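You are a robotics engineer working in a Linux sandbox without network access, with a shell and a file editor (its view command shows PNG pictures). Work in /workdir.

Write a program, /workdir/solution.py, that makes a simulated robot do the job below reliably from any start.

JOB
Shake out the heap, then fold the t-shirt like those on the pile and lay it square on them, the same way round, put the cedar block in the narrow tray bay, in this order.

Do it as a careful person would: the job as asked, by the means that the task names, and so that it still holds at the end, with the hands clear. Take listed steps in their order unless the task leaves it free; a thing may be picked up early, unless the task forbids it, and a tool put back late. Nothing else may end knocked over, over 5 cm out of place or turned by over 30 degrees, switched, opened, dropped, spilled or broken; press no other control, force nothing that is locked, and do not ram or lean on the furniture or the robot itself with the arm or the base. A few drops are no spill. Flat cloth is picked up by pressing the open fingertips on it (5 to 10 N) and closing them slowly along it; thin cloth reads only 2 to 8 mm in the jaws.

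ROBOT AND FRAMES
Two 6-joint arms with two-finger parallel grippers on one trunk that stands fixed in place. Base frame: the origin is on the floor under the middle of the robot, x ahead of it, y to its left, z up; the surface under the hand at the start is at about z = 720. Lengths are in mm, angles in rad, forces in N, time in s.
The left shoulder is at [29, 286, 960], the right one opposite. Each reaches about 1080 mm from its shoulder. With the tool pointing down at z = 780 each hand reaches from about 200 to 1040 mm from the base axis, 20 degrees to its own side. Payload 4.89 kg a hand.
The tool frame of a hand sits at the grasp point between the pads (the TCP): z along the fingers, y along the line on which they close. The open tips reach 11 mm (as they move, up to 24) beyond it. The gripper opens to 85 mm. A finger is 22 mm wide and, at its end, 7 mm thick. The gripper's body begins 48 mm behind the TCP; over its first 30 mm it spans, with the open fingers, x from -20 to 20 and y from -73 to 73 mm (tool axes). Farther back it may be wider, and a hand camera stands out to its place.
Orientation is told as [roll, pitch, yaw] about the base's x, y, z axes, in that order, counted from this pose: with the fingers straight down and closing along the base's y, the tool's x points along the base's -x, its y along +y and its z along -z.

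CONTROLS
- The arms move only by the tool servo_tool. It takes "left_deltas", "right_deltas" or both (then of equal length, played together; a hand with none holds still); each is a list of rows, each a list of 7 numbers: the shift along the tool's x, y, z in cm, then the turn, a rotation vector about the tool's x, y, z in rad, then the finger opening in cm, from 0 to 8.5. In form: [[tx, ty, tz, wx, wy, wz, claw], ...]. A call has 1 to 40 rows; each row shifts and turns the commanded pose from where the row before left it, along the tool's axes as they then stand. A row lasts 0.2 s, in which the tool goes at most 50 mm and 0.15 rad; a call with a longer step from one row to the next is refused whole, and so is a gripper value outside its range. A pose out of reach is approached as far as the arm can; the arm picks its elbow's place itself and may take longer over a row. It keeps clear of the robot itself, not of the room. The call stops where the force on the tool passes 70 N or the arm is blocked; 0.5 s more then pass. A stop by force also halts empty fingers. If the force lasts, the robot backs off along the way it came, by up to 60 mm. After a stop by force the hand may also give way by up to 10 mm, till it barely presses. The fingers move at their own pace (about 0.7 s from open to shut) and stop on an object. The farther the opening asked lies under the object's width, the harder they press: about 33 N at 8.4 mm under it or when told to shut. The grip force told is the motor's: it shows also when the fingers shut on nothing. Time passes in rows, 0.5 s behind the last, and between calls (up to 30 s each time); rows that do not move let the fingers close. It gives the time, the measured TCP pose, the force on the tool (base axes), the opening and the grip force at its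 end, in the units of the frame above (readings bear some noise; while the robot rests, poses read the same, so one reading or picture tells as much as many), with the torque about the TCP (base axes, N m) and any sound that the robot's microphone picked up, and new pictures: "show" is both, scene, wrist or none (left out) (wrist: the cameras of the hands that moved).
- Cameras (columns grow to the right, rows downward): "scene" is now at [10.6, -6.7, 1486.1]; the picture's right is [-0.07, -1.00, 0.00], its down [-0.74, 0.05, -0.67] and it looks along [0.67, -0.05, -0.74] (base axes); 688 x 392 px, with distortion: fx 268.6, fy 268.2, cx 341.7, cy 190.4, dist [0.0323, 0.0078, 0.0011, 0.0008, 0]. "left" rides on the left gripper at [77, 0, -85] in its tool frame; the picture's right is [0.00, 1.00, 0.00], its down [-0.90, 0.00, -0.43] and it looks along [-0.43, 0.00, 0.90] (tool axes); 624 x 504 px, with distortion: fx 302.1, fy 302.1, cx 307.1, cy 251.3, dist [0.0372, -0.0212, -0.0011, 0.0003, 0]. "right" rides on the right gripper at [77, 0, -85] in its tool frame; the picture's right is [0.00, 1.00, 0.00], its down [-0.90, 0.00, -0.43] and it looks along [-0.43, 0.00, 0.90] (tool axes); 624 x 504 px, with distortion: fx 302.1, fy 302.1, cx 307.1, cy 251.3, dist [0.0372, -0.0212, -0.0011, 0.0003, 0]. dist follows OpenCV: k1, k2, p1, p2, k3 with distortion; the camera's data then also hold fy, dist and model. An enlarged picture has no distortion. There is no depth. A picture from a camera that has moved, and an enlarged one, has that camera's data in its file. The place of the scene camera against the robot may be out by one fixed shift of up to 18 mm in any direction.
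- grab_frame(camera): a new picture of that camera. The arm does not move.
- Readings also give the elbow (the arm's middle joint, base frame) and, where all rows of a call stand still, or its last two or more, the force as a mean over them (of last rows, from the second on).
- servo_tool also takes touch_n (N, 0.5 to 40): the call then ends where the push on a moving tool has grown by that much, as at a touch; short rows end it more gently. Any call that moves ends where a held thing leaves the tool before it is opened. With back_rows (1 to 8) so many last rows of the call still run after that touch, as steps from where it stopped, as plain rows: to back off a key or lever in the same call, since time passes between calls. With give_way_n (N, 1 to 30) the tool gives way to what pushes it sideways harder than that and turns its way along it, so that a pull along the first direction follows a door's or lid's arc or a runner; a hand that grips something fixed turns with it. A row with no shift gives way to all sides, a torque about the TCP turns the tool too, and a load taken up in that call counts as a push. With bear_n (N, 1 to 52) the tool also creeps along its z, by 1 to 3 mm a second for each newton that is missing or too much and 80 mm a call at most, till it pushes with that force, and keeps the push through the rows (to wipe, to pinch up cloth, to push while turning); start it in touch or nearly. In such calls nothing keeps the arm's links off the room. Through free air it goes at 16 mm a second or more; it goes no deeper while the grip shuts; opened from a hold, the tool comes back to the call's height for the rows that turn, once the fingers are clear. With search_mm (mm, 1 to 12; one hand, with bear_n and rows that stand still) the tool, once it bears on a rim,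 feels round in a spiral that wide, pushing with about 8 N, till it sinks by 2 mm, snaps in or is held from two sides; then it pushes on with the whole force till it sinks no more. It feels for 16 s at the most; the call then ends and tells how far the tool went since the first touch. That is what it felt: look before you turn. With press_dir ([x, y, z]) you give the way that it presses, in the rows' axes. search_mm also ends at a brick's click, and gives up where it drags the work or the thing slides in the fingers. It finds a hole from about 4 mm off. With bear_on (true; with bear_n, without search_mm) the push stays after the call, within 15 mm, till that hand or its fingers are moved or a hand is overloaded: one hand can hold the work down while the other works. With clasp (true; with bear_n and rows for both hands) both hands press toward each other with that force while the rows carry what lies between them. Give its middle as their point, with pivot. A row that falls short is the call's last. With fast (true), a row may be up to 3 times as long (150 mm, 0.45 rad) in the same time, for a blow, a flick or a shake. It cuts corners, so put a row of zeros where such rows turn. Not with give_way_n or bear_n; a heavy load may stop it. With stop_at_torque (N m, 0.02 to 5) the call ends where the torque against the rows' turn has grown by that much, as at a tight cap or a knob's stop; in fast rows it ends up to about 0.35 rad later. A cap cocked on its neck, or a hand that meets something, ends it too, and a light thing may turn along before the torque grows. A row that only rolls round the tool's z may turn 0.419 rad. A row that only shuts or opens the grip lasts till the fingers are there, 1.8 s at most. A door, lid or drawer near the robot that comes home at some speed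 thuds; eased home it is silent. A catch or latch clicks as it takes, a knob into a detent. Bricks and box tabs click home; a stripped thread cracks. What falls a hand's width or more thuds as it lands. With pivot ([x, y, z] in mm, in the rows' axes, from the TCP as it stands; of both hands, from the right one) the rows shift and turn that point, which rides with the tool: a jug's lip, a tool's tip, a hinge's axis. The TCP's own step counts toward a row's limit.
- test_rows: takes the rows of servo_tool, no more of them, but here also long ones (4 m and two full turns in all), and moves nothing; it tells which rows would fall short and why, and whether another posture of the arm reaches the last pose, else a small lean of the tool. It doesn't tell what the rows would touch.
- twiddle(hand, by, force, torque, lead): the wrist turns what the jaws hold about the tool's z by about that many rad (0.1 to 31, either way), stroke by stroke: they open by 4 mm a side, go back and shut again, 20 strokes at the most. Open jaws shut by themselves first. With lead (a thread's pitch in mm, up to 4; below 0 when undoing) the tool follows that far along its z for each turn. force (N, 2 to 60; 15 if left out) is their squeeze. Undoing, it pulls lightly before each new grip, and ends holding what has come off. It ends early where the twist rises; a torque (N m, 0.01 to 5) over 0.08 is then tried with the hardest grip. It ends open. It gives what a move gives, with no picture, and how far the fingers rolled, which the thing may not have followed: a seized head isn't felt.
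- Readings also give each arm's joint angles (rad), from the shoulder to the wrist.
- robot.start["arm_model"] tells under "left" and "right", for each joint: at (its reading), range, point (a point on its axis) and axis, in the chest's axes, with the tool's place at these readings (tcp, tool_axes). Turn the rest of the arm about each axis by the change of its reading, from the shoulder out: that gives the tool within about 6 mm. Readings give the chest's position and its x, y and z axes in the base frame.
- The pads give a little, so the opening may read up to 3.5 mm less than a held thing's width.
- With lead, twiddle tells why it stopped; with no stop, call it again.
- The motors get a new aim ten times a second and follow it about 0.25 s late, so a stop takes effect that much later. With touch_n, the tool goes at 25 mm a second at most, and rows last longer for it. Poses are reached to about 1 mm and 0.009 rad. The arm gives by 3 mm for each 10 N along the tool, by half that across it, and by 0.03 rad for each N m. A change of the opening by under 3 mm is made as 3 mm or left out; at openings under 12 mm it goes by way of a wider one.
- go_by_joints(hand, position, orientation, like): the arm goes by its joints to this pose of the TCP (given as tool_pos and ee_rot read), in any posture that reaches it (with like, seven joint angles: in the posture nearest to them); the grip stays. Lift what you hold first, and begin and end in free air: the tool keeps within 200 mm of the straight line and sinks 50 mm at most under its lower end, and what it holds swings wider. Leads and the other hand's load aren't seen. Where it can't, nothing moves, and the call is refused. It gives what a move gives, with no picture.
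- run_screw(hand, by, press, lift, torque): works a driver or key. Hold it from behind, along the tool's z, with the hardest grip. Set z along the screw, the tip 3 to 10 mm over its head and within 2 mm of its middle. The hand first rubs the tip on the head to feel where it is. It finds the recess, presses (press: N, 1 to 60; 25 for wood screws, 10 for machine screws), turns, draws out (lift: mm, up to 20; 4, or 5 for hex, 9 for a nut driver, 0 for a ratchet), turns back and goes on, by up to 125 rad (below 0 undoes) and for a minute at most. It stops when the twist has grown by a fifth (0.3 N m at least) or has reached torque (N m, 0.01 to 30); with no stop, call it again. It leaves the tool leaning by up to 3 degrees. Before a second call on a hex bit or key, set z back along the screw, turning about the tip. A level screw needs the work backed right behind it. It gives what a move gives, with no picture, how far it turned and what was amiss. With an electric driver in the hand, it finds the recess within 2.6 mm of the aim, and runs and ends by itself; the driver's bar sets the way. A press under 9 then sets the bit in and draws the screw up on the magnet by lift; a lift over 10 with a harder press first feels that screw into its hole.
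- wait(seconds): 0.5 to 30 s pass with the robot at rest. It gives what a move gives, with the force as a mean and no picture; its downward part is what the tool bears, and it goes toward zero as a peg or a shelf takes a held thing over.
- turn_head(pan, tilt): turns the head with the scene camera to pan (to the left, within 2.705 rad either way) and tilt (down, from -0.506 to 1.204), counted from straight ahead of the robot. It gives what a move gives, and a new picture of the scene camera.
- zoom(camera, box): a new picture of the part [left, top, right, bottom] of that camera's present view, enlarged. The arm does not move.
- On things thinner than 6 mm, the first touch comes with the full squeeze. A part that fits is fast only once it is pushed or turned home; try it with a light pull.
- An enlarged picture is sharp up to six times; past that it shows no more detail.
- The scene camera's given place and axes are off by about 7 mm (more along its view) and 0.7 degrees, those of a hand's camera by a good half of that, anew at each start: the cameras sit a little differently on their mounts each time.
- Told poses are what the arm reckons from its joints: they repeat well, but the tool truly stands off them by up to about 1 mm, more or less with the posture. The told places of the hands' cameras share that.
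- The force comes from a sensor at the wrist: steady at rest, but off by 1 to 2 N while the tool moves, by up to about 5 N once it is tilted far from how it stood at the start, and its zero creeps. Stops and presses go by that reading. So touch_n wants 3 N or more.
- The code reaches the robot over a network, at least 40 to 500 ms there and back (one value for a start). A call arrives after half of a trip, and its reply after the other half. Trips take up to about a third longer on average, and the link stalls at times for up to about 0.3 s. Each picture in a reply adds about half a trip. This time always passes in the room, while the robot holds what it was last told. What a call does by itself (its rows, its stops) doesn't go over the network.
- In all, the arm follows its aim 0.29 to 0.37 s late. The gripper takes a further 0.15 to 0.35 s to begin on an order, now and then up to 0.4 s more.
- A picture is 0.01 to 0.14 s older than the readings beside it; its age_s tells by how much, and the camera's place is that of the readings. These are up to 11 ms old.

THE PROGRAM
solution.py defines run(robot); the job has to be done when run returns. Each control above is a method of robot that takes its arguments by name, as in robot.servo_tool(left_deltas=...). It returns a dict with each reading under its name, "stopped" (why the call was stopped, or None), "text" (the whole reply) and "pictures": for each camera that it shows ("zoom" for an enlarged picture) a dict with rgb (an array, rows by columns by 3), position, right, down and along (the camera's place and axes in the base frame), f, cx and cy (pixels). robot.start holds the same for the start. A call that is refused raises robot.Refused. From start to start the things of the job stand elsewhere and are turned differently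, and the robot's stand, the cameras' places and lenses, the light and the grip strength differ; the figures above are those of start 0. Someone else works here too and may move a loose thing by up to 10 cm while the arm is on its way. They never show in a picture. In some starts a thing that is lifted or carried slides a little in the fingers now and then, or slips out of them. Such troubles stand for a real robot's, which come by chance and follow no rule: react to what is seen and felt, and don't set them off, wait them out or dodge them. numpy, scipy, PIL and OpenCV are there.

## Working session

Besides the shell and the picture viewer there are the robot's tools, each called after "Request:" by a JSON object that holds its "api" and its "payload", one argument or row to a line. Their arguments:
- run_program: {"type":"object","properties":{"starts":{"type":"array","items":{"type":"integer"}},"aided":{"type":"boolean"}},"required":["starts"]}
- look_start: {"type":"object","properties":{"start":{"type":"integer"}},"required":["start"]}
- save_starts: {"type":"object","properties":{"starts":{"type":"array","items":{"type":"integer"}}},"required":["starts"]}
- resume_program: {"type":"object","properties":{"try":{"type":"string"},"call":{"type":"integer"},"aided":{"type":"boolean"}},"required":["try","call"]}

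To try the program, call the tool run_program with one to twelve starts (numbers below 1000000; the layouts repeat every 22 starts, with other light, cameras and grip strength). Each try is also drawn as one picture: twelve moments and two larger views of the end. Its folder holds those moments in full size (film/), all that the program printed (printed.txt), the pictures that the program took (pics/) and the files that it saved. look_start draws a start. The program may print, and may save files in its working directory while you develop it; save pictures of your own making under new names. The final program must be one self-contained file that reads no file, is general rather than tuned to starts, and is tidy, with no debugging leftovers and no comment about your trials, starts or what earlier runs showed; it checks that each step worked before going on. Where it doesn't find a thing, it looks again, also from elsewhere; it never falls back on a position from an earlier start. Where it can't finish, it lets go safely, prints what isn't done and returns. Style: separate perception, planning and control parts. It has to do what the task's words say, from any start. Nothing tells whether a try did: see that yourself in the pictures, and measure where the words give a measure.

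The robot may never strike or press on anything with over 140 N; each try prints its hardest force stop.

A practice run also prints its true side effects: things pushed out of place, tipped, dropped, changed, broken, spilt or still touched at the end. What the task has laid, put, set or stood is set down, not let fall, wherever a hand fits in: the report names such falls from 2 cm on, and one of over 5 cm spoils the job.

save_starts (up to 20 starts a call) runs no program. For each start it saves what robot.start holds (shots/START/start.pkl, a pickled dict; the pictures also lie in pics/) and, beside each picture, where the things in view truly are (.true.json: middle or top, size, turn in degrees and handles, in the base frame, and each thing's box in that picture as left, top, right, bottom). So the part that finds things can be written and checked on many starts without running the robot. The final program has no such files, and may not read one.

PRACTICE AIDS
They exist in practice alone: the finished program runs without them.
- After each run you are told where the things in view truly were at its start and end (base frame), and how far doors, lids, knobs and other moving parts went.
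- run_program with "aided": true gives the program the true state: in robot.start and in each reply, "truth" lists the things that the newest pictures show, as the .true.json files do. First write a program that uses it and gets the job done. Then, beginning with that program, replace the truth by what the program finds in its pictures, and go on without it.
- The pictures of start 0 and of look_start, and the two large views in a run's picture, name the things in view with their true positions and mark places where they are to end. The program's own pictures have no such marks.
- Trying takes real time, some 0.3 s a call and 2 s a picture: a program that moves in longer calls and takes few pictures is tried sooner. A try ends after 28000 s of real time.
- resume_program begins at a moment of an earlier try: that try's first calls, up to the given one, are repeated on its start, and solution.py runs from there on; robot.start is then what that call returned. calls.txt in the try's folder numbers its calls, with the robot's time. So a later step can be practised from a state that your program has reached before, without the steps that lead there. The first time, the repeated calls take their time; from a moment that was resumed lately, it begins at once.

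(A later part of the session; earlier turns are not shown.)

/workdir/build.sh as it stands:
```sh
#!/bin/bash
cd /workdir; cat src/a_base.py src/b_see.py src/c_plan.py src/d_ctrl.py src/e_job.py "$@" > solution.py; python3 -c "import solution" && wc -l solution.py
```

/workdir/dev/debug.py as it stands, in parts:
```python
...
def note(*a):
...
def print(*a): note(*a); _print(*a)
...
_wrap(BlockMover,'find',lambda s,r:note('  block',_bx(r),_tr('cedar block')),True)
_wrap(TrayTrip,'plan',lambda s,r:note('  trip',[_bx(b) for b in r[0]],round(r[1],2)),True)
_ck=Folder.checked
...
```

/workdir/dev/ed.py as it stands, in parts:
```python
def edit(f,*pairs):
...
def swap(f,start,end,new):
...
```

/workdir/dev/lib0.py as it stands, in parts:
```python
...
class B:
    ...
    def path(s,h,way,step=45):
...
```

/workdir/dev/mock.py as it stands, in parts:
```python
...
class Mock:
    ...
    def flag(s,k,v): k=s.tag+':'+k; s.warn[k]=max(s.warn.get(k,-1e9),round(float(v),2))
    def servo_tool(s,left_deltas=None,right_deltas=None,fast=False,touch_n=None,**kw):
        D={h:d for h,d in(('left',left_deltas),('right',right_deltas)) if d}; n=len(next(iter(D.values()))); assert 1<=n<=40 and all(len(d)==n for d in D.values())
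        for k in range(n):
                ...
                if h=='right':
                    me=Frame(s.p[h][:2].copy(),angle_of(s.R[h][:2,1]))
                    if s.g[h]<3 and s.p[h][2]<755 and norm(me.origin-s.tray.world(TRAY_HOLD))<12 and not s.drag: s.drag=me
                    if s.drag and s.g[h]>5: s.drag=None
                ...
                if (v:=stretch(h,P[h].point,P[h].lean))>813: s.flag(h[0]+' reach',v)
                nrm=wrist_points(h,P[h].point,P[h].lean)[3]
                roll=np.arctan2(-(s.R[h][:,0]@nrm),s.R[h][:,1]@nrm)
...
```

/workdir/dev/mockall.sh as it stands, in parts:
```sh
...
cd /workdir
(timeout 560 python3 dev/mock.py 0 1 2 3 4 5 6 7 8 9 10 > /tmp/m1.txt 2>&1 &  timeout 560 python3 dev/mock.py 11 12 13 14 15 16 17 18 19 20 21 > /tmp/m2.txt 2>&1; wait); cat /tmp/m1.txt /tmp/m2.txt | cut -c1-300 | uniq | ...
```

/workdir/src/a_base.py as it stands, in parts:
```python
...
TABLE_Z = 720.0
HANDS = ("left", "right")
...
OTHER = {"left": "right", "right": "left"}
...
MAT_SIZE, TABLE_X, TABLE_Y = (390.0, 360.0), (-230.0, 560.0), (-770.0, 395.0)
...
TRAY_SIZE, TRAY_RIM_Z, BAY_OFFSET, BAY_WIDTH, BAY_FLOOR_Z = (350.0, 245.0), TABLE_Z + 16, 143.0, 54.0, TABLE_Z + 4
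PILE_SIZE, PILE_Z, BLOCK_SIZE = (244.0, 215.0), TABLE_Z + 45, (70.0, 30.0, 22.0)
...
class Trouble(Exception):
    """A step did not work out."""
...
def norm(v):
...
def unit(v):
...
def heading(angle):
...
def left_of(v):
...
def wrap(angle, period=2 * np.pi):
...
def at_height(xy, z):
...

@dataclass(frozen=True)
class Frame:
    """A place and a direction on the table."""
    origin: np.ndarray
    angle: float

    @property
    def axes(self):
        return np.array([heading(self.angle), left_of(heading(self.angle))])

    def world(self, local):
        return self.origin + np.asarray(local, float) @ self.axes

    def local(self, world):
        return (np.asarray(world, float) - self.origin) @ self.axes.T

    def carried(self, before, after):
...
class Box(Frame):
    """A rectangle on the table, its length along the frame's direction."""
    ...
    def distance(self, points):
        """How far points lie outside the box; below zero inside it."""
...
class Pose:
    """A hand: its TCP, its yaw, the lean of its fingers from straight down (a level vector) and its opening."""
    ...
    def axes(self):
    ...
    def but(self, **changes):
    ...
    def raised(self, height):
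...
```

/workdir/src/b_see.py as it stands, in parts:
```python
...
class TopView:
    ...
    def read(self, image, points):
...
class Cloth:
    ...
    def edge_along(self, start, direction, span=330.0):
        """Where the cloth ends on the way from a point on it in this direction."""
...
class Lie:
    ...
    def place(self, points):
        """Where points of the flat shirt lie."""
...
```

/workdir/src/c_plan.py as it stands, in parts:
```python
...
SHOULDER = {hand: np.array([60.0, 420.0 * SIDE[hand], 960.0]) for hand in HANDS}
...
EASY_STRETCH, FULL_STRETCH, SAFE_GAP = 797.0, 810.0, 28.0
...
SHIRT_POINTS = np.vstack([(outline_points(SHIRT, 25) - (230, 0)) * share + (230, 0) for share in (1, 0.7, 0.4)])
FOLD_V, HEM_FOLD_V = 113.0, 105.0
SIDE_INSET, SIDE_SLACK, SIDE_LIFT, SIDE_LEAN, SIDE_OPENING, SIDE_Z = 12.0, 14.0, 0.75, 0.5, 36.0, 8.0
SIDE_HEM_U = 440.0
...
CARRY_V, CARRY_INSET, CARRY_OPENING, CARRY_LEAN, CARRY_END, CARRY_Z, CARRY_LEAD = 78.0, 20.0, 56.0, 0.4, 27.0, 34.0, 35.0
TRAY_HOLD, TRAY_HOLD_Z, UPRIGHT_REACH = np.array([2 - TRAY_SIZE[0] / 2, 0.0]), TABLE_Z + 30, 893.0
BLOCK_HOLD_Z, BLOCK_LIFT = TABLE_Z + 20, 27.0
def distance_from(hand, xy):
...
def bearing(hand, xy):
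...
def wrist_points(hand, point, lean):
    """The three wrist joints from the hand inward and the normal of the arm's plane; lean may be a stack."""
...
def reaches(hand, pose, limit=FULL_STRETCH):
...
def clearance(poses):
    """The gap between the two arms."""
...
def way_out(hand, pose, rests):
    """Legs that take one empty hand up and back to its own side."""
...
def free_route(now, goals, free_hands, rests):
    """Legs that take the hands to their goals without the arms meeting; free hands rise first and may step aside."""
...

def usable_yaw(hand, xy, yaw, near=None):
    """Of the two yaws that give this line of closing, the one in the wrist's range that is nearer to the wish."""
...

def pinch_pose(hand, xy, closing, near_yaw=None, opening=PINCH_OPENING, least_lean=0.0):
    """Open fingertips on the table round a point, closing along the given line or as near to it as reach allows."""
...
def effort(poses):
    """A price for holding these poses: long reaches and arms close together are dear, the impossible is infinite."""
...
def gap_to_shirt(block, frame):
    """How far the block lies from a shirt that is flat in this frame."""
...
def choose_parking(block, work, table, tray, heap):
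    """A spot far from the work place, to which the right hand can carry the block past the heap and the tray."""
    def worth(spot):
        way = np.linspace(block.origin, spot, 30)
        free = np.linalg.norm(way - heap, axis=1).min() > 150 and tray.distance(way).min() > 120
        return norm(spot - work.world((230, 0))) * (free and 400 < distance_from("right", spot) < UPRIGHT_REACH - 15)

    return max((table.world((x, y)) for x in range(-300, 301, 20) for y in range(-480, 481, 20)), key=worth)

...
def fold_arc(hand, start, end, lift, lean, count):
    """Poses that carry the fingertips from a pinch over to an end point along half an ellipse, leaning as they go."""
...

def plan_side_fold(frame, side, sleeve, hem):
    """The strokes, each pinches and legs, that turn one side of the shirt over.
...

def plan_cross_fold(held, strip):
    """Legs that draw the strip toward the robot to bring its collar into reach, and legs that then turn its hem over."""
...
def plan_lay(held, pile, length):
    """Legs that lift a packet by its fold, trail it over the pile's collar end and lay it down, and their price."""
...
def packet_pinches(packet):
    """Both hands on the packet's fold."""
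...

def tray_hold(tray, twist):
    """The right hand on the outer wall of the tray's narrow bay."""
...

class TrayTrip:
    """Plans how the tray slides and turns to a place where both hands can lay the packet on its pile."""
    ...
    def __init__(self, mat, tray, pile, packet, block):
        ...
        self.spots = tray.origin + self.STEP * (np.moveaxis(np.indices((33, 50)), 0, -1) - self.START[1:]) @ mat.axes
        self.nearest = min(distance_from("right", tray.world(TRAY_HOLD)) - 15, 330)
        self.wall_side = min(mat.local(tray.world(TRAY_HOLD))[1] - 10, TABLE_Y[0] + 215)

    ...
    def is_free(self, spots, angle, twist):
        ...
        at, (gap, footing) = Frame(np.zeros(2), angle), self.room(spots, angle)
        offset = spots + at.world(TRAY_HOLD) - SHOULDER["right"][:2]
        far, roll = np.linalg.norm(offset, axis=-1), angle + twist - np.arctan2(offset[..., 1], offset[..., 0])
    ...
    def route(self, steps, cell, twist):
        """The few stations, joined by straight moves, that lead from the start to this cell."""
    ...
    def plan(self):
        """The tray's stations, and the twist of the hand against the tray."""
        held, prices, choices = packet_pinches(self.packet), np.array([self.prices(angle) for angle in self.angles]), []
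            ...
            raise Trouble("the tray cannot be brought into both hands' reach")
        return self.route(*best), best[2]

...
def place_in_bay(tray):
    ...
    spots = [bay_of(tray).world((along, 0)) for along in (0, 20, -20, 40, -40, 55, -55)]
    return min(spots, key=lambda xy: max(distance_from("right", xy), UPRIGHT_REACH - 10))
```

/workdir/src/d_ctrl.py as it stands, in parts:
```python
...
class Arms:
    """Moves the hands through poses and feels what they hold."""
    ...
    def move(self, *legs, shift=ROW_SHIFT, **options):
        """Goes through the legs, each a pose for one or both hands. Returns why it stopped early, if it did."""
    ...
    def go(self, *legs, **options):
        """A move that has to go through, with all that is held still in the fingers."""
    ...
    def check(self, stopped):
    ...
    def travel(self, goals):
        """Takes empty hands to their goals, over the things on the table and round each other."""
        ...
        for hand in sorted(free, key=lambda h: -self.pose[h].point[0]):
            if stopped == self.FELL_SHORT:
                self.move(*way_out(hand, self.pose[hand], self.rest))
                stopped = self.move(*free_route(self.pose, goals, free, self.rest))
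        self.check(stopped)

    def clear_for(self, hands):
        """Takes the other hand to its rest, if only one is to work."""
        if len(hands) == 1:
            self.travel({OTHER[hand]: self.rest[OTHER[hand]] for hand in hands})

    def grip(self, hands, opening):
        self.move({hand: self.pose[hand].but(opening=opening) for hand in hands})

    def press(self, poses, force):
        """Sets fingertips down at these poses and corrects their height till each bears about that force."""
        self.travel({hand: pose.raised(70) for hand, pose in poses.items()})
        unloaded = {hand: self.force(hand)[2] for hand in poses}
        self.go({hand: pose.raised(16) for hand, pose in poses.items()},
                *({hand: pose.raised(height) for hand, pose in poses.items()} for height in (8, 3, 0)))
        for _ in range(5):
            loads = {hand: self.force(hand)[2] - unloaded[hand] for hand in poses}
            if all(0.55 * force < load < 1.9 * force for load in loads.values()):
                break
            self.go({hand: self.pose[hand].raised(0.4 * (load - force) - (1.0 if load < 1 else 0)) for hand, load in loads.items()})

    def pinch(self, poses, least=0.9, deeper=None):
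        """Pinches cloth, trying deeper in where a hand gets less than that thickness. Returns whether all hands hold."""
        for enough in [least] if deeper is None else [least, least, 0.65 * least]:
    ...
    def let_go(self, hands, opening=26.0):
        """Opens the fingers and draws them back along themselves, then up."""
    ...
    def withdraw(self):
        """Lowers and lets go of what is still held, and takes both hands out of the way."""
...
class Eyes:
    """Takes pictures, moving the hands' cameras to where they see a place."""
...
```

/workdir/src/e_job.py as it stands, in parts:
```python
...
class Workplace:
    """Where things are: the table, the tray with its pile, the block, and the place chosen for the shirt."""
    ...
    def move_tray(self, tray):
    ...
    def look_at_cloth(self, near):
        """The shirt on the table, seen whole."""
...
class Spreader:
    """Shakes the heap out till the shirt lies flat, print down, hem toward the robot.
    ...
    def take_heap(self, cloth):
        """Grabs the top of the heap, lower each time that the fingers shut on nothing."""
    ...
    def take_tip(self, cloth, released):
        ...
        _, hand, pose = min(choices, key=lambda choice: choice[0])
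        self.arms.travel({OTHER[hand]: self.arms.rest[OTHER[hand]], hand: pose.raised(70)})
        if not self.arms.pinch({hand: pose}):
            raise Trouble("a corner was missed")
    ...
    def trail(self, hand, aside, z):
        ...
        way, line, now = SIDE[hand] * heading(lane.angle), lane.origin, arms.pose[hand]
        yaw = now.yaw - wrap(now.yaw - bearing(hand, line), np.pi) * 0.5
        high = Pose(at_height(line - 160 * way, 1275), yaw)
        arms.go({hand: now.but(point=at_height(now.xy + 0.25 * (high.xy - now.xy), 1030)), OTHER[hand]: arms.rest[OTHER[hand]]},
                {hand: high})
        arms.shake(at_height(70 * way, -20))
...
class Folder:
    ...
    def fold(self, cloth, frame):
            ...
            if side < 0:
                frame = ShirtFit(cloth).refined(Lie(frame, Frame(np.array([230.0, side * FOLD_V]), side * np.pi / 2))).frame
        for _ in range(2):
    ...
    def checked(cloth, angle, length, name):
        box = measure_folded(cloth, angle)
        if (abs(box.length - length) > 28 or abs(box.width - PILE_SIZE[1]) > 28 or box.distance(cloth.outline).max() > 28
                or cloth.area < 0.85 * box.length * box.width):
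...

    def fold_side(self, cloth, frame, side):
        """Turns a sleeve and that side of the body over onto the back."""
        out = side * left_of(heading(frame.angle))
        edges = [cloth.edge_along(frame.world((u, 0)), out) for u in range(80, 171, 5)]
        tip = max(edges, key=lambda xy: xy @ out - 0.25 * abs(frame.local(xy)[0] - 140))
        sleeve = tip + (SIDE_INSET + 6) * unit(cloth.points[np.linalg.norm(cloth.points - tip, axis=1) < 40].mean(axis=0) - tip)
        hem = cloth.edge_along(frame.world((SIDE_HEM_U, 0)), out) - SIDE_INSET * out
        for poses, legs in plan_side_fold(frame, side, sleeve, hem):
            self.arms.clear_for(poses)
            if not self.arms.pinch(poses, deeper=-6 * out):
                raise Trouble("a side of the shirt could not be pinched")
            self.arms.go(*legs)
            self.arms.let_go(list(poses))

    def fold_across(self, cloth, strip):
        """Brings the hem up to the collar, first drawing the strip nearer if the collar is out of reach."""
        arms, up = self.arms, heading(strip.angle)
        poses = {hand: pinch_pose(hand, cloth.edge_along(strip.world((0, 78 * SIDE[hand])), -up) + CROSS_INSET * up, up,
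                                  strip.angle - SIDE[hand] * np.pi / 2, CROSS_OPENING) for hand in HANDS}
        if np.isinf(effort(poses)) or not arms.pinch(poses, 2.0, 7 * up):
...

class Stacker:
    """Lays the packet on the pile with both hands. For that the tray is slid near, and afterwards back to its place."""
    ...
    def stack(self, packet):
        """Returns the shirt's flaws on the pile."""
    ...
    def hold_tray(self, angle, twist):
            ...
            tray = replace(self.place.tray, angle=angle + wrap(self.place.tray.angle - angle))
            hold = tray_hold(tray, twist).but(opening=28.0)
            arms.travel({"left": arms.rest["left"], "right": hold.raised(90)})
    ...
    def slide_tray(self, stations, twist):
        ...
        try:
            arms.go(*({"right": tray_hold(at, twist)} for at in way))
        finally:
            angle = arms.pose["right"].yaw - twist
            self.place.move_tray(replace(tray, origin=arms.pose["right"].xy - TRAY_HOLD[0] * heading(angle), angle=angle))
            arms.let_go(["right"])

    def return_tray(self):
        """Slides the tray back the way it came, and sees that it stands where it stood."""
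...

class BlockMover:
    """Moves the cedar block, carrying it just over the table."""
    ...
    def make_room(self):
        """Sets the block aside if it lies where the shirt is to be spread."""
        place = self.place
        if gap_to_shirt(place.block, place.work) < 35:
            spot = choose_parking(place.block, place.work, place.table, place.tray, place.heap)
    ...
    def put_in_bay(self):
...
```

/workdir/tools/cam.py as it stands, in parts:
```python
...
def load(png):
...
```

```bash
cd /workdir; python3 - <<'E'
import sys; sys.path.insert(0,'dev')
from ed import *
C='src/c_plan.py'; J='src/e_job.py'; D='src/d_ctrl.py'
edit(C,
("TRAY_HOLD, TRAY_HOLD_Z, UPRIGHT_REACH = np.array([2 - TRAY_SIZE[0] / 2, 0.0]), TABLE_Z + 30, 893.0",
 "TRAY_HOLD_Z, UPRIGHT_REACH, NEAREST_REACH, WALL_ROOM, HOVER = TABLE_Z + 30, 893.0, 292.0, 215.0, 70.0"),
("""        free = np.linalg.norm(way - heap, axis=1).min() > 150 and tray.distance(way).min() > 120
        return norm(spot - work.world((230, 0))) * (free and 400 < distance_from("right", spot) < UPRIGHT_REACH - 15)

    return max((table.world((x, y)) for x in range(-300, 301, 20) for y in range(-480, 481, 20)), key=worth)""",
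"""        free = np.linalg.norm(way - heap, axis=1).min() > 150 and tray.distance(way).min() > 120
        return norm(spot - work.world((230, 0))) * (free and 400 < distance_from("right", spot) < UPRIGHT_REACH - 15)

    return max((table.world((x, y)) for x in range(-300, 301, 20) for y in np.arange(WALL_ROOM - table.width / 2, 481, 20)), key=worth)"""),
("""    return min(spots, key=lambda xy: max(distance_from("right", xy), UPRIGHT_REACH - 10))""",
 """    return min(spots, key=lambda xy: max(distance_from("right", xy) + 10 - UPRIGHT_REACH, NEAREST_REACH + 5 - distance_from("right", xy), 0))"""),
)
swap(C,'def plan_side_fold(','def plan_cross_fold(','''def side_spots(cloth, frame, side):
    """Where to pinch the sleeve and the hem on one side of the shirt."""
    out = side * left_of(heading(frame.angle))
    edges = [cloth.edge_along(frame.world((u, 0)), out) for u in range(80, 171, 5)]
    tip = max(edges, key=lambda xy: xy @ out - 0.25 * abs(frame.local(xy)[0] - 140))
    inward = unit(cloth.points[np.linalg.norm(cloth.points - tip, axis=1) < 40].mean(axis=0) - tip)
    return {"sleeve": tip + (SIDE_INSET + 6) * inward, "hem": cloth.edge_along(frame.world((SIDE_HEM_U, 0)), out) - SIDE_INSET * out}


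def side_arc(hand, pose, spots, part, frame, out, lean=SIDE_LEAN):
    """Poses that turn one pinched part of the side over."""
    radius = (spots[part] - frame.origin) @ out - FOLD_V[part]
    end = at_height(spots[part] - (2 * radius - SIDE_SLACK) * out, TABLE_Z + SIDE_Z)
    return fold_arc(hand, pose, end, SIDE_LIFT * radius, lean * out, 12)


def plan_side_fold(spots, frame, out):
    """Pinches and legs with which two hands turn a side over, the one at the hem leaning out of the way, if they can."""
    plans = []
    for near in HANDS:
        far = OTHER[near]
        for away, over in ((0.0, 1), (0.15, 1), (0.3, 1), (0.3, 0.4), (0.45, 0.4), (0.45, 0)):
            poses = {near: pinch_pose(near, spots["hem"], out, None, SIDE_OPENING, away),
                     far: pinch_pose(far, spots["sleeve"], out, None, SIDE_OPENING)}
            if np.isinf(effort(poses)):
                continue
            legs = [{near: a, far: b} for a, b in zip(side_arc(near, poses[near], spots, "hem", frame, out),
                                                      side_arc(far, poses[far], spots, "sleeve", frame, out, SIDE_LEAN * over))]
            hover = {hand: pose.raised(HOVER) for hand, pose in poses.items()}
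            drawn_back = {hand: pose.but(point=pose.point - 35 * pose.axes[:, 2]) for hand, pose in legs[-1].items()}
            gap = min(map(clearance, [hover] + legs[2::3] + [drawn_back]))
            if gap > 5 and all(reaches(hand, pose) for hand, pose in legs[-1].items()):
                plans.append((effort(poses) + 400 * away + 100 * (1 - over) + 40 * max(SAFE_GAP - gap, 0), poses, legs))
    return min(plans, key=lambda plan: plan[0])[1:] if plans else None


def plan_side_stroke(spots, part, frame, out):
    """The pinch and the legs with which the nearer hand turns one part of a side over."""
    hand = min(HANDS, key=lambda h: distance_from(h, spots[part]))
    pose = pinch_pose(hand, spots[part], out, None, SIDE_OPENING)
    if pose is None:
        raise Trouble("a side of the shirt is out of reach")
    return {hand: pose}, [{hand: at} for at in side_arc(hand, pose, spots, part, frame, out)]


''')
edit(C,("FOLD_V, HEM_FOLD_V = 113.0, 105.0",'FOLD_V = {"sleeve": 113.0, "hem": 105.0}'))
swap(J,'    def fold_side(','    def fold_across(','''    def fold_side(self, cloth, frame, side):
        """Turns a sleeve and that side of the body over onto the back: with both hands, or else with one in two strokes."""
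        out, spots = side * left_of(heading(frame.angle)), side_spots(cloth, frame, side)
        both = plan_side_fold(spots, frame, out)
        if both and self.arms.gets_over(both[0]):
            self.stroke(*both, out)
        else:
            self.stroke(*plan_side_stroke(spots, "sleeve", frame, out), out)
            spots = side_spots(self.place.look_at_cloth(frame.world((230, 0))), frame, side)
            self.stroke(*plan_side_stroke(spots, "hem", frame, out), out)

    def stroke(self, poses, legs, out):
        self.arms.clear_for(poses)
        if not self.arms.pinch(poses, deeper=-6 * out):
            raise Trouble("a side of the shirt could not be pinched")
        self.arms.go(*legs)
        self.arms.let_go(list(poses))

''')
edit(J,("side * FOLD_V]","side * FOLD_V[\"sleeve\"]]"),
("abs(box.width - PILE_SIZE[1]) > 28","not -38 < box.width - PILE_SIZE[1] < 20"),
("place.work) < 35:","place.work) < 24:"),
("hand: pose.raised(70)})\n        if not self.arms.pinch({hand: pose})","hand: pose.raised(HOVER)})\n        if not self.arms.pinch({hand: pose})"),
("""        yaw = now.yaw - wrap(now.yaw - bearing(hand, line), np.pi) * 0.5
""","""        yaw = now.yaw - wrap(now.yaw - bearing(hand, line), np.pi) * 0.5
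        for end in (line - 160 * way, line + aside * way):
            yaw = np.clip(yaw, bearing(hand, end) - 2.55, bearing(hand, end) + 2.55)
"""))
# tray grip
swap(C,'def tray_hold(','class TrayTrip','''@dataclass(frozen=True)
class TrayGrip:
    """Where the right hand holds the outer wall of the tray's narrow bay, and its twist against the tray."""
    spot: np.ndarray
    twist: float

    def pose(self, tray):
        return Pose(at_height(tray.world(self.spot), TRAY_HOLD_Z), tray.angle + self.twist)

    def held(self, tray, pose):
        """The tray as it stands when the hand is at this pose."""
        angle = pose.yaw - self.twist
        return replace(tray, origin=Frame(pose.xy, angle).world(-self.spot), angle=angle)


''')
s=open(C).read()
s=s.replace('''        self.nearest = min(distance_from("right", tray.world(TRAY_HOLD)) - 15, 330)
        self.wall_side = min(mat.local(tray.world(TRAY_HOLD))[1] - 10, TABLE_Y[0] + 215)''',
'''        self.hold = min((np.array([2 - TRAY_SIZE[0] / 2, y]) for y in range(-95, 96, 5)),
                        key=lambda at: abs(at[1]) + 20 * max(NEAREST_REACH - distance_from("right", tray.world(at)), 0))
        self.nearest = min(distance_from("right", tray.world(self.hold)) - 6, 330)
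        self.wall_side = min(mat.local(tray.world(self.hold))[1] - 10, TABLE_Y[0] + WALL_ROOM)''').replace("at.world(TRAY_HOLD)","at.world(self.hold)")
s=s.replace('''"""The tray's stations, and the twist of the hand against the tray."""''','''"""The tray's stations, and the hand's grip on it."""''').replace("return self.route(*best), best[2]","return self.route(*best), TrayGrip(self.hold, best[2])")
open(C,'w').write(s)
s=open(J).read(); i=s.index('class Stacker'); j=s.index('class BlockMover'); t=s[i:j]
t=t.replace("tray_hold(tray, twist)","grip.pose(tray)").replace("tray_hold(at, twist)","grip.pose(at)")
t=t.replace('''            angle = arms.pose["right"].yaw - twist
            self.place.move_tray(replace(tray, origin=arms.pose["right"].xy - TRAY_HOLD[0] * heading(angle), angle=angle))
''','''            self.place.move_tray(grip.held(tray, arms.pose["right"]))
''').replace("twist","grip")
open(J,'w').write(s[:i]+t+s[j:])
edit(D,("""            if stopped == self.FELL_SHORT:
                self.move(*way_out(hand, self.pose[hand], self.rest))
                stopped = self.move(*free_route(self.pose, goals, free, self.rest))
        self.check(stopped)
""","""            if stopped == self.FELL_SHORT:
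                self.untangle(free)
                self.move(*way_out(hand, self.pose[hand], self.rest))
                self.untangle(free)
                stopped = self.move(*free_route(self.pose, goals, free, self.rest))
        if stopped:
            self.untangle(free)
        self.check(stopped)

    def untangle(self, free):
        \"\"\"Moves empty hands in short steps till there is room between the arms.\"\"\"
        for _ in range(8):
            if clearance(self.pose) > 50:
                return
            for step in parting_steps(self.pose, free)[:3]:
                if not self.move(step):
                    break

    def gets_over(self, poses):
        \"\"\"Takes the hands over these poses. Returns whether they got there.\"\"\"
        try:
            self.travel({hand: pose.raised(HOVER) for hand, pose in poses.items()})
        except Trouble as trouble:
            print(f"another way is taken after: {trouble}")
            return False
        return True
"""),("self.travel({hand: pose.raised(70) for hand, pose in poses.items()})\n        unloaded","self.travel({hand: pose.raised(HOVER) for hand, pose in poses.items()})\n        unloaded"))
edit(C,('''def usable_yaw(''','''def parting_steps(now, free_hands):
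    """Short steps of one empty hand, upward or level, those first that part the arms most."""
    ways = [np.array([0, 0, 1.0])] + [at_height(heading(k * np.pi / 4), 0) for k in range(8)]
    steps = [{hand: now[hand].but(point=now[hand].point + 45 * way)} for hand in free_hands
             for way in (ways if now[hand].point[2] > TABLE_Z + 85 else ways[:1])]
    steps = [step for step in steps if all(reaches(hand, pose) for hand, pose in step.items())]
    return sorted(steps, key=lambda step: -clearance({**now, **step}))


def usable_yaw('''))
edit('dev/mock.py',("s.tray.world(TRAY_HOLD))<12","s.tray.world((-173,np.clip(s.tray.local(me.origin)[1],-100,100))))<12"),
("                nrm=wrist_points(","                if (v:=280-norm(wrist_points(h,P[h].point,P[h].lean)[0]-SHOULDER[h]))>0: s.flag(h[0]+' near',v)\n                nrm=wrist_points("))
edit('dev/debug.py',("round(r[1],2))","r[1])"))
E
grep -n "TRAY_HOLD\b\|tray_hold\|HEM_FOLD_V" src/*.py; cat >> dev/mockhooks.py <<'E'
_psf=plan_side_fold
def plan_side_fold(spots,frame,out):
    r=_psf(spots,frame,out); print('   side',r and (round(min(map(clearance,[{h:p.raised(70) for h,p in r[0].items()}]+r[1]))),[round(norm(p.lean),2) for p in r[0].values()]),end=''); return r
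E
dev/mockall.sh | sed 's/ packet.*price/ price/' | paste - - | cut -c1-220
```

```text
   side (63, [0.15, 0.0])   side (47, [0.15, 0.0])   price 0 [(839, 0.4), (633, 0.4)]	0 t=309 cpu=20 last ['find'] 36 {'slide_tray:overhang': 60.47} blk [-143.   -0.] tray [-0. -0.]
   side (58, [0.0, 0.0])   side (39, [0.15, 0.0])   price 0 [(882, 0.0), (743, 0.0)]	1 t=306 cpu=19 last ['find'] 36 {'lay_away:r tray': 6.6, 'slide_tray:overhang': 107.62} blk [-144.   -0.] tray [ 0. -1.]
   side (35, [0.3, 0.0])   side (46, [0.3, 0.0])   price 0 [(893, 0.0), (708, 0.0)]	2 t=329 cpu=16 last ['find'] 39 {'slide_tray:overhang': 93.42} blk [-143.   -0.] tray [-0. -0.]
   side (44, [0.1, 0.0])   side (57, [0.45, 0.08])   price 0 [(826, 0.4), (758, 0.4)]	3 t=340 cpu=20 last ['find'] 41 {'slide_tray:overhang': 72.53} blk [-142.    0.] tray [0. 0.]
   side (86, [0.0, 0.0])   side (49, [0.15, 0.0])   price 0 [(855, 0.2), (697, 0.2)]	4 t=307 cpu=23 last ['find'] 36 {'slide_tray:overhang': 99.61} blk [-143.   -1.] tray [-1. -1.]
   side (92, [0.0, 0.0])   side (63, [0.0, 0.0])   price 0 [(779, 0.4), (572, 0.4)]	5 t=309 cpu=20 last ['find'] 36 {} blk [-143.   -0.] tray [-1.  0.]
   side (37, [0.0, 0.0])   side (45, [0.0, 0.0])   price 0 [(927, -0.09), (756, 0.0)]	6 t=310 cpu=15 last ['find'] 36 {'slide_tray:overhang': 99.93} blk [-143.   -1.] tray [ 1. -1.]
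   side (61, [0.0, 0.0])   side (65, [0.15, 0.0])   price 0 [(822, 0.4), (612, 0.4)]	7 t=314 cpu=19 last ['find'] 36 {'slide_tray:overhang': 46.32} blk [-144.    0.] tray [-1. -1.]
   side (42, [0.0, 0.0])   side (37, [0.3, 0.0])   price 0 [(833, 0.4), (688, 0.4)]	8 t=324 cpu=19 last ['find'] 39 {'slide_tray:overhang': 74.77} blk [-142.   -0.] tray [-0.  0.]
   side (49, [0.0, 0.0])   side (43, [0.3, 0.0])   price 0 [(829, 0.4), (678, 0.4)]	9 t=321 cpu=18 last ['find'] 39 {'slide_tray:overhang': 56.14} blk [-143.    0.] tray [-0. -0.]
   side (35, [0.0, 0.0])   side (42, [0.3, 0.0])   price 0 [(846, 0.4), (686, 0.4)]	10 t=320 cpu=19 last ['find'] 39 {'slide_tray:overhang': 69.6} blk [-142.    0.] tray [-1. -0.]
   side (85, [0.0, 0.0])   side (56, [0.15, 0.0])   price 0 [(852, 0.2), (707, 0.2)]	11 t=306 cpu=20 last ['find'] 36 {'slide_tray:overhang': 115.5} blk [-144.   -2.] tray [ 1. -1.]
   side (83, [0.0, 0.0])   side (61, [0.0, 0.0])   price 0 [(759, 0.4), (616, 0.4)]	12 t=323 cpu=23 last ['find'] 39 {} blk [-143.    0.] tray [-1. -1.]
   side (53, [0.0, 0.0])   side (54, [0.3, 0.0])   price 0 [(868, 0.1), (705, 0.1)]	13 t=318 cpu=20 last ['find'] 36 {'slide_tray:overhang': 125.31} blk [-144.   -0.] tray [ 0. -2.]
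   side (57, [0.15, 0.0])   side (52, [0.3, 0.0])   price 0 [(856, 0.3), (672, 0.3)]	14 t=321 cpu=18 last ['find'] 39 {'slide_tray:overhang': 80.27} blk [-143.   -0.] tray [-0. -0.]
   side (71, [0.15, 0.0])   side (39, [0.15, 0.0])   price 0 [(911, -0.03), (733, 0.0)]	15 t=312 cpu=19 last ['find'] 36 {'slide_tray:overhang': 112.39} blk [-142.   40.] tray [-0.  0.]
   side (59, [0.0, 0.0])   side (46, [0.3, 0.0])   price 0 [(820, 0.4), (662, 0.4)]	16 t=322 cpu=22 last ['find'] 39 {'slide_tray:overhang': 49.13} blk [-143.    0.] tray [-0. -0.]
   side (88, [0.0, 0.0])   side (42, [0.0, 0.0])   price 0 [(794, 0.4), (601, 0.4)]	17 t=323 cpu=20 last ['find'] 36 {'slide_tray:overhang': 45.84} blk [-143.   -0.] tray [-0. -0.]
   side (35, [0.15, 0.0])   side (60, [0.45, 0.09])   price 0 [(846, 0.4), (763, 0.4)]	18 t=340 cpu=20 last ['find'] 41 {'slide_tray:overhang': 73.93} blk [-142.    0.] tray [ 0. -0.]
   side (51, [0.15, 0.0])   side (64, [0.3, 0.0])   price 0 [(862, 0.2), (701, 0.2)]	19 t=323 cpu=16 last ['find'] 39 {'slide_tray:overhang': 66.1} blk [-143.    0.] tray [-0. -0.]
   side (49, [0.0, 0.0])   side (38, [0.0, 0.0])   price 0 [(829, 0.4), (601, 0.4)]	20 t=315 cpu=18 last ['find'] 36 {'slide_tray:overhang': 48.58} blk [-144.   -0.] tray [-0. -0.]
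spreading goes on after: the shirt hangs the wrong way round	   side (35, [0.45, 0.0])   side None   price 178 [(853, 0.4), (499, 0.4)]
21 t=463 cpu=22 last ['find'] 55 {'slide_tray:overhang': 82.76} blk [-143.  -55.] tray [ 0. -0.]	
```

```bash
cd /workdir; sed -i 's/now\[hand\].point\[2\] > TABLE_Z + 85 else/now[hand].point[2] > TABLE_Z + 88 else/' src/c_plan.py; cat > dev/x_t21.py <<'E'
def _experiment(robot):
    arms=Arms(robot); eyes=Eyes(robot,arms); place=Workplace(arms,eyes); mover=BlockMover(arms,eyes,place)
    if gap_to_shirt(place.block,place.work)<35 and place.heap[1]>0:
        for k in range(2):
            P={'right':Pose(np.array([597.,310+25*k,743]),0,opening=36.),'left':Pose(np.array([953.,345,743]),0,opening=36.)}
            note('gets over',arms.gets_over(P),clearance(arms.pose),{h:p.point.round() for h,p in arms.pose.items()})
            arms.travel(arms.rest); note('rest ok')
        note('park',choose_parking(place.block, place.work, place.table, place.tray, place.heap))
        return
    mover.make_room()
    sp=Spreader(arms,eyes,place); hand=sp.take_heap(place.look_at_cloth(place.heap)); now=arms.pose[hand]
    arms.go({hand:now.raised(450)},{hand:Pose(np.array([870.,-310,1220]),now.yaw)},{hand:Pose(np.array([870.,-310,800]),now.yaw)}); arms.let_go([hand],60.)
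    st=Stacker(arms,eyes,place); st.lay=lambda packet:arms.travel({h:p.raised(70) for h,p in packet_pinches(packet).items()}) or arms.go({h:p.raised(50) for h,p in arms.pose.items()},*[{h:p.raised(30) for h,p in leg.items()} for leg in plan_lay(packet_pinches(packet),place.pile,238)[1][1:]])
    st.stack(Box(np.array([845.,-316]),0.3,234,203)); st.return_tray(); mover.put_in_bay(); arms.withdraw()
E
./build.sh dev/debug.py dev/x_t21.py
```

```text
2152 solution.py
```

Request:
{"api": "run_program", "payload": {
  "starts": [43,65,69],
  "aided": true
}}

```text
start 43: the program ran to its end; ended at 190 s after 74 calls; force stops 0; side effects: none; picture: runs/024_start43/film.png
truly, at the start (base frame, mm): pink t-shirt middle [592.0, -673.0, 755.0], its own corners (two of the hem, then the upper outer ends) [[538.0, -613.0, 722.0], [605.0, -654.0, 721.0], [534.0, -755.0, 721.0], [601.0, -579.0, 723.0]], the middle of its top edge [621.0, -776.0, 722.0], 17% lying open; cedar block middle [731.0, -97.0, 731.0], turned -117.0 degrees
truly, at the end (base frame, mm): pink t-shirt middle [868.0, -292.0, 753.0], its own corners (two of the hem, then the upper outer ends) [[810.0, -301.0, 722.0], [846.0, -269.0, 754.0], [910.0, -343.0, 721.0], [809.0, -259.0, 721.0]], the middle of its top edge [975.0, -289.0, 727.0], 17% lying open; cedar block middle [163.0, -700.0, 735.0], turned -140.0 degrees; narrow tray bay top [193.0, -673.0, 724.0], turned -140.0 degrees; folded pink t-shirt middle [304.0, -801.0, 755.0], turned -140.0 degrees; folded black t-shirt middle [302.0, -811.0, 734.0], turned -141.0 degrees; white clothes tray middle [285.0, -784.0, 728.0], turned -140.0 degrees

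start 65: the program ran to its end; ended at 184 s after 75 calls; force stops 0; side effects: none; picture: runs/024_start65/film.png
truly, at the start (base frame, mm): pink t-shirt middle [592.0, -673.0, 755.0], its own corners (two of the hem, then the upper outer ends) [[538.0, -613.0, 722.0], [605.0, -654.0, 721.0], [534.0, -755.0, 721.0], [601.0, -579.0, 723.0]], the middle of its top edge [621.0, -776.0, 722.0], 17% lying open; cedar block middle [731.0, -97.0, 731.0], turned -117.0 degrees; folded pink t-shirt middle [301.0, -801.0, 755.0], turned -140.0 degrees; white clothes tray middle [282.0, -784.0, 728.0], turned -141.0 degrees; folded black t-shirt middle [298.0, -812.0, 734.0], turned -142.0 degrees
truly, at the end (base frame, mm): pink t-shirt middle [868.0, -296.0, 751.0], its own corners (two of the hem, then the upper outer ends) [[817.0, -297.0, 726.0], [857.0, -266.0, 752.0], [885.0, -323.0, 721.0], [817.0, -261.0, 722.0]], the middle of its top edge [980.0, -327.0, 731.0], 16% lying open; cedar block middle [147.0, -705.0, 735.0], turned -141.0 degrees; narrow tray bay top [189.0, -669.0, 724.0], turned -141.0 degrees; folded pink t-shirt middle [299.0, -798.0, 755.0], turned -140.0 degrees; folded black t-shirt middle [296.0, -808.0, 734.0], turned -141.0 degrees; white clothes tray middle [280.0, -780.0, 728.0], turned -141.0 degrees

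start 69: the program ran to its end; ended at 72 s after 34 calls; force stops 0; side effects: none; picture: runs/024_start69/film.png
truly, at the start (base frame, mm): pink t-shirt middle [795.0, 129.0, 755.0], its own corners (two of the hem, then the upper outer ends) [[800.0, 210.0, 722.0], [818.0, 134.0, 721.0], [697.0, 112.0, 721.0], [868.0, 190.0, 723.0]], the middle of its top edge [742.0, 38.0, 721.0], 17% lying open; cedar block middle [642.0, 394.0, 731.0], turned -75.0 degrees; narrow tray bay top [681.0, -364.0, 724.0], turned -66.0 degrees; folded pink t-shirt middle [834.0, -292.0, 755.0], turned -66.0 degrees; white clothes tray middle [812.0, -306.0, 728.0], turned -66.0 degrees
truly, at the end (base frame, mm): pink t-shirt middle [795.0, 129.0, 755.0], its own corners (two of the hem, then the upper outer ends) [[800.0, 210.0, 722.0], [818.0, 134.0, 721.0], [697.0, 112.0, 721.0], [868.0, 190.0, 723.0]], the middle of its top edge [742.0, 38.0, 721.0], 17% lying open; cedar block middle [642.0, 394.0, 731.0], turned -75.0 degrees; narrow tray bay top [681.0, -364.0, 724.0], turned -66.0 degrees
another way is taken after: a hand fell short of its pose
another way is taken after: a hand fell short of its pose
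```

```bash
cd /workdir; for s in 43 65 69; do tail -n +5 runs/024_start$s/log.txt | cut -c1-170; grep "short\|blocked\|70 N" runs/024_start$s/moves.txt | cut -c1-260; done
```

```text
  block [730. -98.] a63 70x30 {'centre': [731.0, -97.0, 731.0], 'size': [70.0, 30.0, 22.0], 'yaw': -117.0, 'tilt': 0, 'foot_top_z': [720.0, 742.0]}
> take c14 t28 r26
> set_down c20 t44 r38
  block [ 751. -948.] a63 70x30 {'centre': [750.0, -947.0, 731.0], 'size': [70.0, 30.0, 22.0], 'yaw': -117.0, 'tilt': 0, 'foot_top_z': [720.0, 742.0]}
  look1 c29 area 29  open 0.17 top 127
> take_heap c29 t62 r52
> stack c35 t79 r115
  tray [ 284. -785.] a-51 350x245 pile [ 299. -800.] a-50 234x208 [301.0, -801.0, 755.0]
  trip ['[ 284. -785.] a-51 350x245', '[ 400. -711.] a-35 350x245', '[ 443. -711.] a-51 350x245', '[ 464. -690.] a-67 350x245', '[ 507. -372.] a-155 350x245'] TrayGrip(sp
> slide_tray c37 t84 r129
  tray [ 510. -375.] a-155 350x245 pile [ 489. -388.] a-155 232x211 [489.0, -388.0, 755.0]
STACK edges 0.76 size 1.03 stick 0.13 print 0.33 creas 0.06
> return_tray c51 t137 r168
> slide_tray c51 t137 r168
  top1 tray [ 287. -785.] a-50 350x245 pile [ 305. -801.] a-50 232x211 shirt {'centre': [868.0, -292.0, 753.0], 'corners': [[894.0, -183.0, 728.0], [764.0, -268.0, 731.0]
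  block [ 751. -947.] a63 70x30 {'centre': [750.0, -947.0, 731.0], 'size': [70.0, 30.0, 22.0], 'yaw': -117.0, 'tilt': 0, 'foot_top_z': [720.0, 742.0]}
> take c62 t165 r192
> carry_to_bay c67 t173 r197
> set_down c68 t179 r202
  block [ 164. -701.] a40 71x31 {'centre': [163.0, -700.0, 735.0], 'size': [70.0, 30.0, 22.0], 'yaw': -140.0, 'tilt': 0, 'foot_top_z': [724.0, 746.0]}
end c74 t190 r210
  block [730. -97.] a63 70x30 {'centre': [731.0, -97.0, 731.0], 'size': [70.0, 30.0, 22.0], 'yaw': -117.0, 'tilt': 0, 'foot_top_z': [720.0, 742.0]}
> take c15 t29 r28
> set_down c21 t44 r40
  block [ 701. -987.] a63 70x30 {'centre': [702.0, -988.0, 731.0], 'size': [70.0, 30.0, 22.0], 'yaw': -117.0, 'tilt': 0, 'foot_top_z': [720.0, 742.0]}
  look1 c30 area 29  open 0.17 top 127
> take_heap c30 t61 r56
> stack c36 t78 r123
  tray [ 282. -784.] a-51 350x245 pile [ 297. -799.] a-49 234x208 [301.0, -801.0, 755.0]
  trip ['[ 282. -784.] a-51 350x245', '[ 398. -731.] a-43 350x245', '[ 452. -721.] a-67 350x245', '[ 506. -371.] a-155 350x245'] TrayGrip(spot=array([-173.,  -95.]), twis
> slide_tray c38 t83 r138
  tray [ 505. -371.] a-155 350x245 pile [ 485. -384.] a-154 232x210 [485.0, -386.0, 755.0]
STACK edges 0.76 size 1.03 stick 0.10 print 0.32 creas 0.07
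> return_tray c52 t133 r173
> slide_tray c52 t133 r173
  top1 tray [ 280. -781.] a-51 350x245 pile [ 298. -797.] a-50 232x210 shirt {'centre': [868.0, -296.0, 751.0], 'corners': [[914.0, -201.0, 721.0], [761.0, -268.0, 727.0]
  block [ 700. -988.] a63 70x30 {'centre': [702.0, -988.0, 731.0], 'size': [70.0, 30.0, 22.0], 'yaw': -117.0, 'tilt': 0, 'foot_top_z': [720.0, 742.0]}
> take c63 t159 r196
> carry_to_bay c68 t167 r202
> set_down c69 t174 r207
  block [ 146. -705.] a39 71x31 {'centre': [147.0, -705.0, 735.0], 'size': [70.0, 30.0, 22.0], 'yaw': -141.0, 'tilt': 0, 'foot_top_z': [724.0, 746.0]}
end c75 t184 r215
another way is taken after: a hand fell short of its pose
gets over False 65.06417827187411 {'left': array([904., 347., 812.]), 'right': array([590., 261., 830.])}
rest ok
another way is taken after: a hand fell short of its pose
gets over False 62.60710504008736 {'left': array([902., 350., 816.]), 'right': array([585., 259., 837.])}
rest ok
park [649.5072797  213.12424623]
end c34 t72 r52
13 t21.5 n16 L[944, 346, 822] F[-0.3, 0.2, 0.1] o35.6 g0 R[604, 291, 821] F[0.2, -0.3, -0.1] o36.3 g0 left hand out of reach, approached as far as the arm can: row 16 (row 16: the arm would meet the other arm; short by 13.0 mm and 0.052 rad) right hand out of 
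15 t24.4 n13 L[780, 357, 890] F[0.0, 0.1, 0.2] o35.6 g0 left hand out of reach, approached as far as the arm can: row 5 (row 5: the arm would meet the other arm; short by 17.0 mm and 0.0 rad)
18 t28.3 n5 L[936, 346, 821] F[-0.2, -0.1, 0.3] o35.6 g0 R[597, 310, 814] F[-0.2, 0.0, 0.0] o36.3 g0 left hand out of reach, approached as far as the arm can: row 5 (row 5: the arm would meet the other arm; short by 18.0 mm and 0.0 rad)
21 t38.8 n16 L[949, 347, 813] F[0.0, -0.1, 0.2] o35.6 g0 R[590, 261, 831] F[0.1, -0.3, -0.1] o36.3 g0 right hand out of reach, approached as far as the arm can: row 15 (row 15: the arm would meet the other arm; short by 9.0 mm and 0.0 rad)
24 t49.0 n16 L[930, 342, 823] F[-0.3, 0.4, 0.1] o36.3 g0 R[598, 336, 815] F[0.0, -0.4, 0.1] o36.3 g0 left hand out of reach, approached as far as the arm can: row 16 (row 16: the arm would meet the other arm; short by 24.0 mm and 0.0 rad)
26 t52.2 n12 L[778, 356, 887] F[0.1, 0.5, 0.6] o36.3 g0 left hand out of reach, approached as far as the arm can: row 5 (row 5: the arm would meet the other arm; short by 40.0 mm and 0.0 rad)
29 t55.6 n4 L[933, 348, 829] F[-0.1, -0.3, 1.1] o36.3 g0 R[597, 335, 813] F[-0.4, -0.1, 0.1] o36.3 g0 left hand out of reach, approached as far as the arm can: row 4 (row 4: the arm would meet the other arm; short by 26.0 mm and 0.0 rad)
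32 t65.6 n16 L[947, 350, 816] F[0.2, 0.5, 0.1] o36.3 g0 R[585, 259, 837] F[-0.1, 0.0, -0.1] o36.3 g0 left hand out of reach, approached as far as the arm can: row 15 (row 15: the arm would meet the other arm; short by 4.0 mm and 0.0 rad) right hand out of reac
```

```bash
cd /workdir; cat dev/sizes.py | head -20; python3 dev/sizes.py 022 2>&1 | tail -14; grep "^  top" runs/022_start67/log.txt | tail -1 | cut -c1-900
```

```text
# widths along the stacked shirt (collar to fold) and its extents, from stackNN.pkl
exec(open('dev/ld.py').read())
for f in sorted(sum((glob.glob(f'runs/{r}_start*/stack*.pkl') for r in sys.argv[1:]),[])):
    r=pickle.load(open(f,'rb'))
    for p in r['pics']: p['rgb']=cv2.imdecode(p['rgb'],1)[:,:,::-1].copy()
    pile=Box(**r['pile']); view=TopView(r['pics'],r['centre'],r['reach'],1.0)
    frame=Box(pile.origin,pile.angle,*PILE_SIZE)
    cloth=is_cloth(view.layer(view.pictures[0],PILE_Z+12)[0])&(frame.distance(view.grid)<90)
    parts=view.blobs(cv2.morphologyEx(binary_fill_holes(cloth).astype(np.uint8),cv2.MORPH_OPEN,np.ones((9,9))),25000)
    top=Cloth(view,parts[0],False); L=frame.local(top.outline)
    w=[frame.local(top.edge_along(frame.world((u,0)),heading(pile.angle+np.pi/2)))[1]-frame.local(top.edge_along(frame.world((u,0)),heading(pile.angle-np.pi/2)))[1] for u in (80,50,20,-20,-60,-90)]
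    b=box_around(top.points).facing(pile.angle)
    print(f[5:16].ljust(12),f[-6:-4],'w',np.round(w).astype(int),'u',L[:,0].min().round(),L[:,0].max().round(),'v',L[:,1].min().round(),L[:,1].max().round(),'box %.0fx%.0f a%.0f'%(b.length,b.width,np.degrees(wrap(b.angle-pile.angle))),'fill %.2f'%(top.area/b.length/b.width))
022_start59  01 w [200 223 226 222 216 211] u -135.0 115.0 v -105.0 126.0 box 248x230 a1 fill 0.91
022_start60  01 w [216 230 223 219 210 213] u -118.0 132.0 v -110.0 123.0 box 250x233 a1 fill 0.89
022_start61  01 w [206 221 211 205 200 195] u -115.0 129.0 v -114.0 108.0 box 244x222 a0 fill 0.88
022_start63  01 w [212 218 216 206 199 197] u -123.0 117.0 v -103.0 120.0 box 241x221 a1 fill 0.90
022_start63  02 w [206 219 213 203 199 202] u -116.0 134.0 v -108.0 112.0 box 251x220 a1 fill 0.89
022_start66  01 w [221 226 219 214 213 211] u -111.0 135.0 v -111.0 120.0 box 246x231 a-0 fill 0.90
022_start67  01 w [211 231 225 215 204 202] u -126.0 122.0 v -106.0 127.0 box 246x233 a2 fill 0.89
022_start91  01 w [221 229 223 219 211 214] u -116.0 129.0 v -108.0 121.0 box 245x230 a0 fill 0.90
  top1 tray [ 998. -243.] a41 350x245 pile [1015. -223.] a42 232x211 shirt {'centre': [1009.0, -232.0, 779.0], 'corners': [[1020.0, -81.0, 770.0], [866.0, -224.0, 784.0], [997.0, -376.0, 785.0], [1161.0, -218.0, 767.0]], 'top_z': 803.0, 'own_corners': [[1015.0, -106.0, 767.0], [1107.0, -210.0, 769.0], [1085.0, -297.0, 772.0], [1052.0, -215.0, 772.0]], 'lies_open': 0.29, 'neck': [1099.0, -147.0, 767.0]}
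```

```bash
cd /workdir; python3 - <<'E'
exec(open('/workdir/dev/ld.py').read())
for f in sorted(glob.glob('runs/02[2]_start*/top*.pkl')+glob.glob('runs/01[789]_start*/top*.pkl')):
    r=pickle.load(open(f,'rb')); T=r['truth']; t=T.get('pink t-shirt'); p=T.get('folded pink t-shirt')
    if not t or not p or t['centre'][2]<770: continue
    pile=Box(np.array(p['centre'][:2]),np.radians(p['yaw']+90),244,215); c=pile.local(np.array(t['corners'])[:,:2]); 
    e=np.linalg.norm(np.roll(c,-1,0)-c,axis=1); print(f[5:16],'psize',p['size'][:2],'sides',e.round(),'u',c[:,0].min().round(),c[:,0].max().round(),'v',c[:,1].min().round(),c[:,1].max().round(),'top',t['top_z'],'neck',pile.local(t['neck'][:2]).round())
E
```

```text
017_start7/ psize [215.0, 244.0] sides [216. 207. 221. 203.] u -105.0 116.0 v -101.0 107.0 top 803.0 neck [124.  23.]
022_start59 psize [215.0, 244.0] sides [200. 207. 221. 205.] u -122.0 99.0 v -104.0 114.0 top 805.0 neck [97. 18.]
022_start60 psize [215.0, 244.0] sides [221. 206. 213. 200.] u -104.0 122.0 v -105.0 108.0 top 809.0 neck [124.   5.]
022_start61 psize [215.0, 244.0] sides [177. 197. 217. 211.] u -106.0 111.0 v -103.0 105.0 top 806.0 neck [114.  -2.]
022_start63 psize [215.0, 244.0] sides [195. 216. 194. 219.] u -106.0 115.0 v -99.0 97.0 top 803.0 neck [123.   1.]
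022_start66 psize [215.0, 244.0] sides [196. 218. 195. 219.] u -103.0 117.0 v -100.0 98.0 top 805.0 neck [126.  -4.]
022_start67 psize [215.0, 244.0] sides [210. 201. 228. 197.] u -112.0 115.0 v -101.0 103.0 top 803.0 neck [117.   1.]
022_start91 psize [215.0, 244.0] sides [198. 209. 205. 211.] u -108.0 96.0 v -103.0 108.0 top 807.0 neck [115.  18.]
022_start91 psize [215.0, 244.0] sides [198. 209. 205. 211.] u -108.0 96.0 v -103.0 108.0 top 807.0 neck [115.  18.]
```

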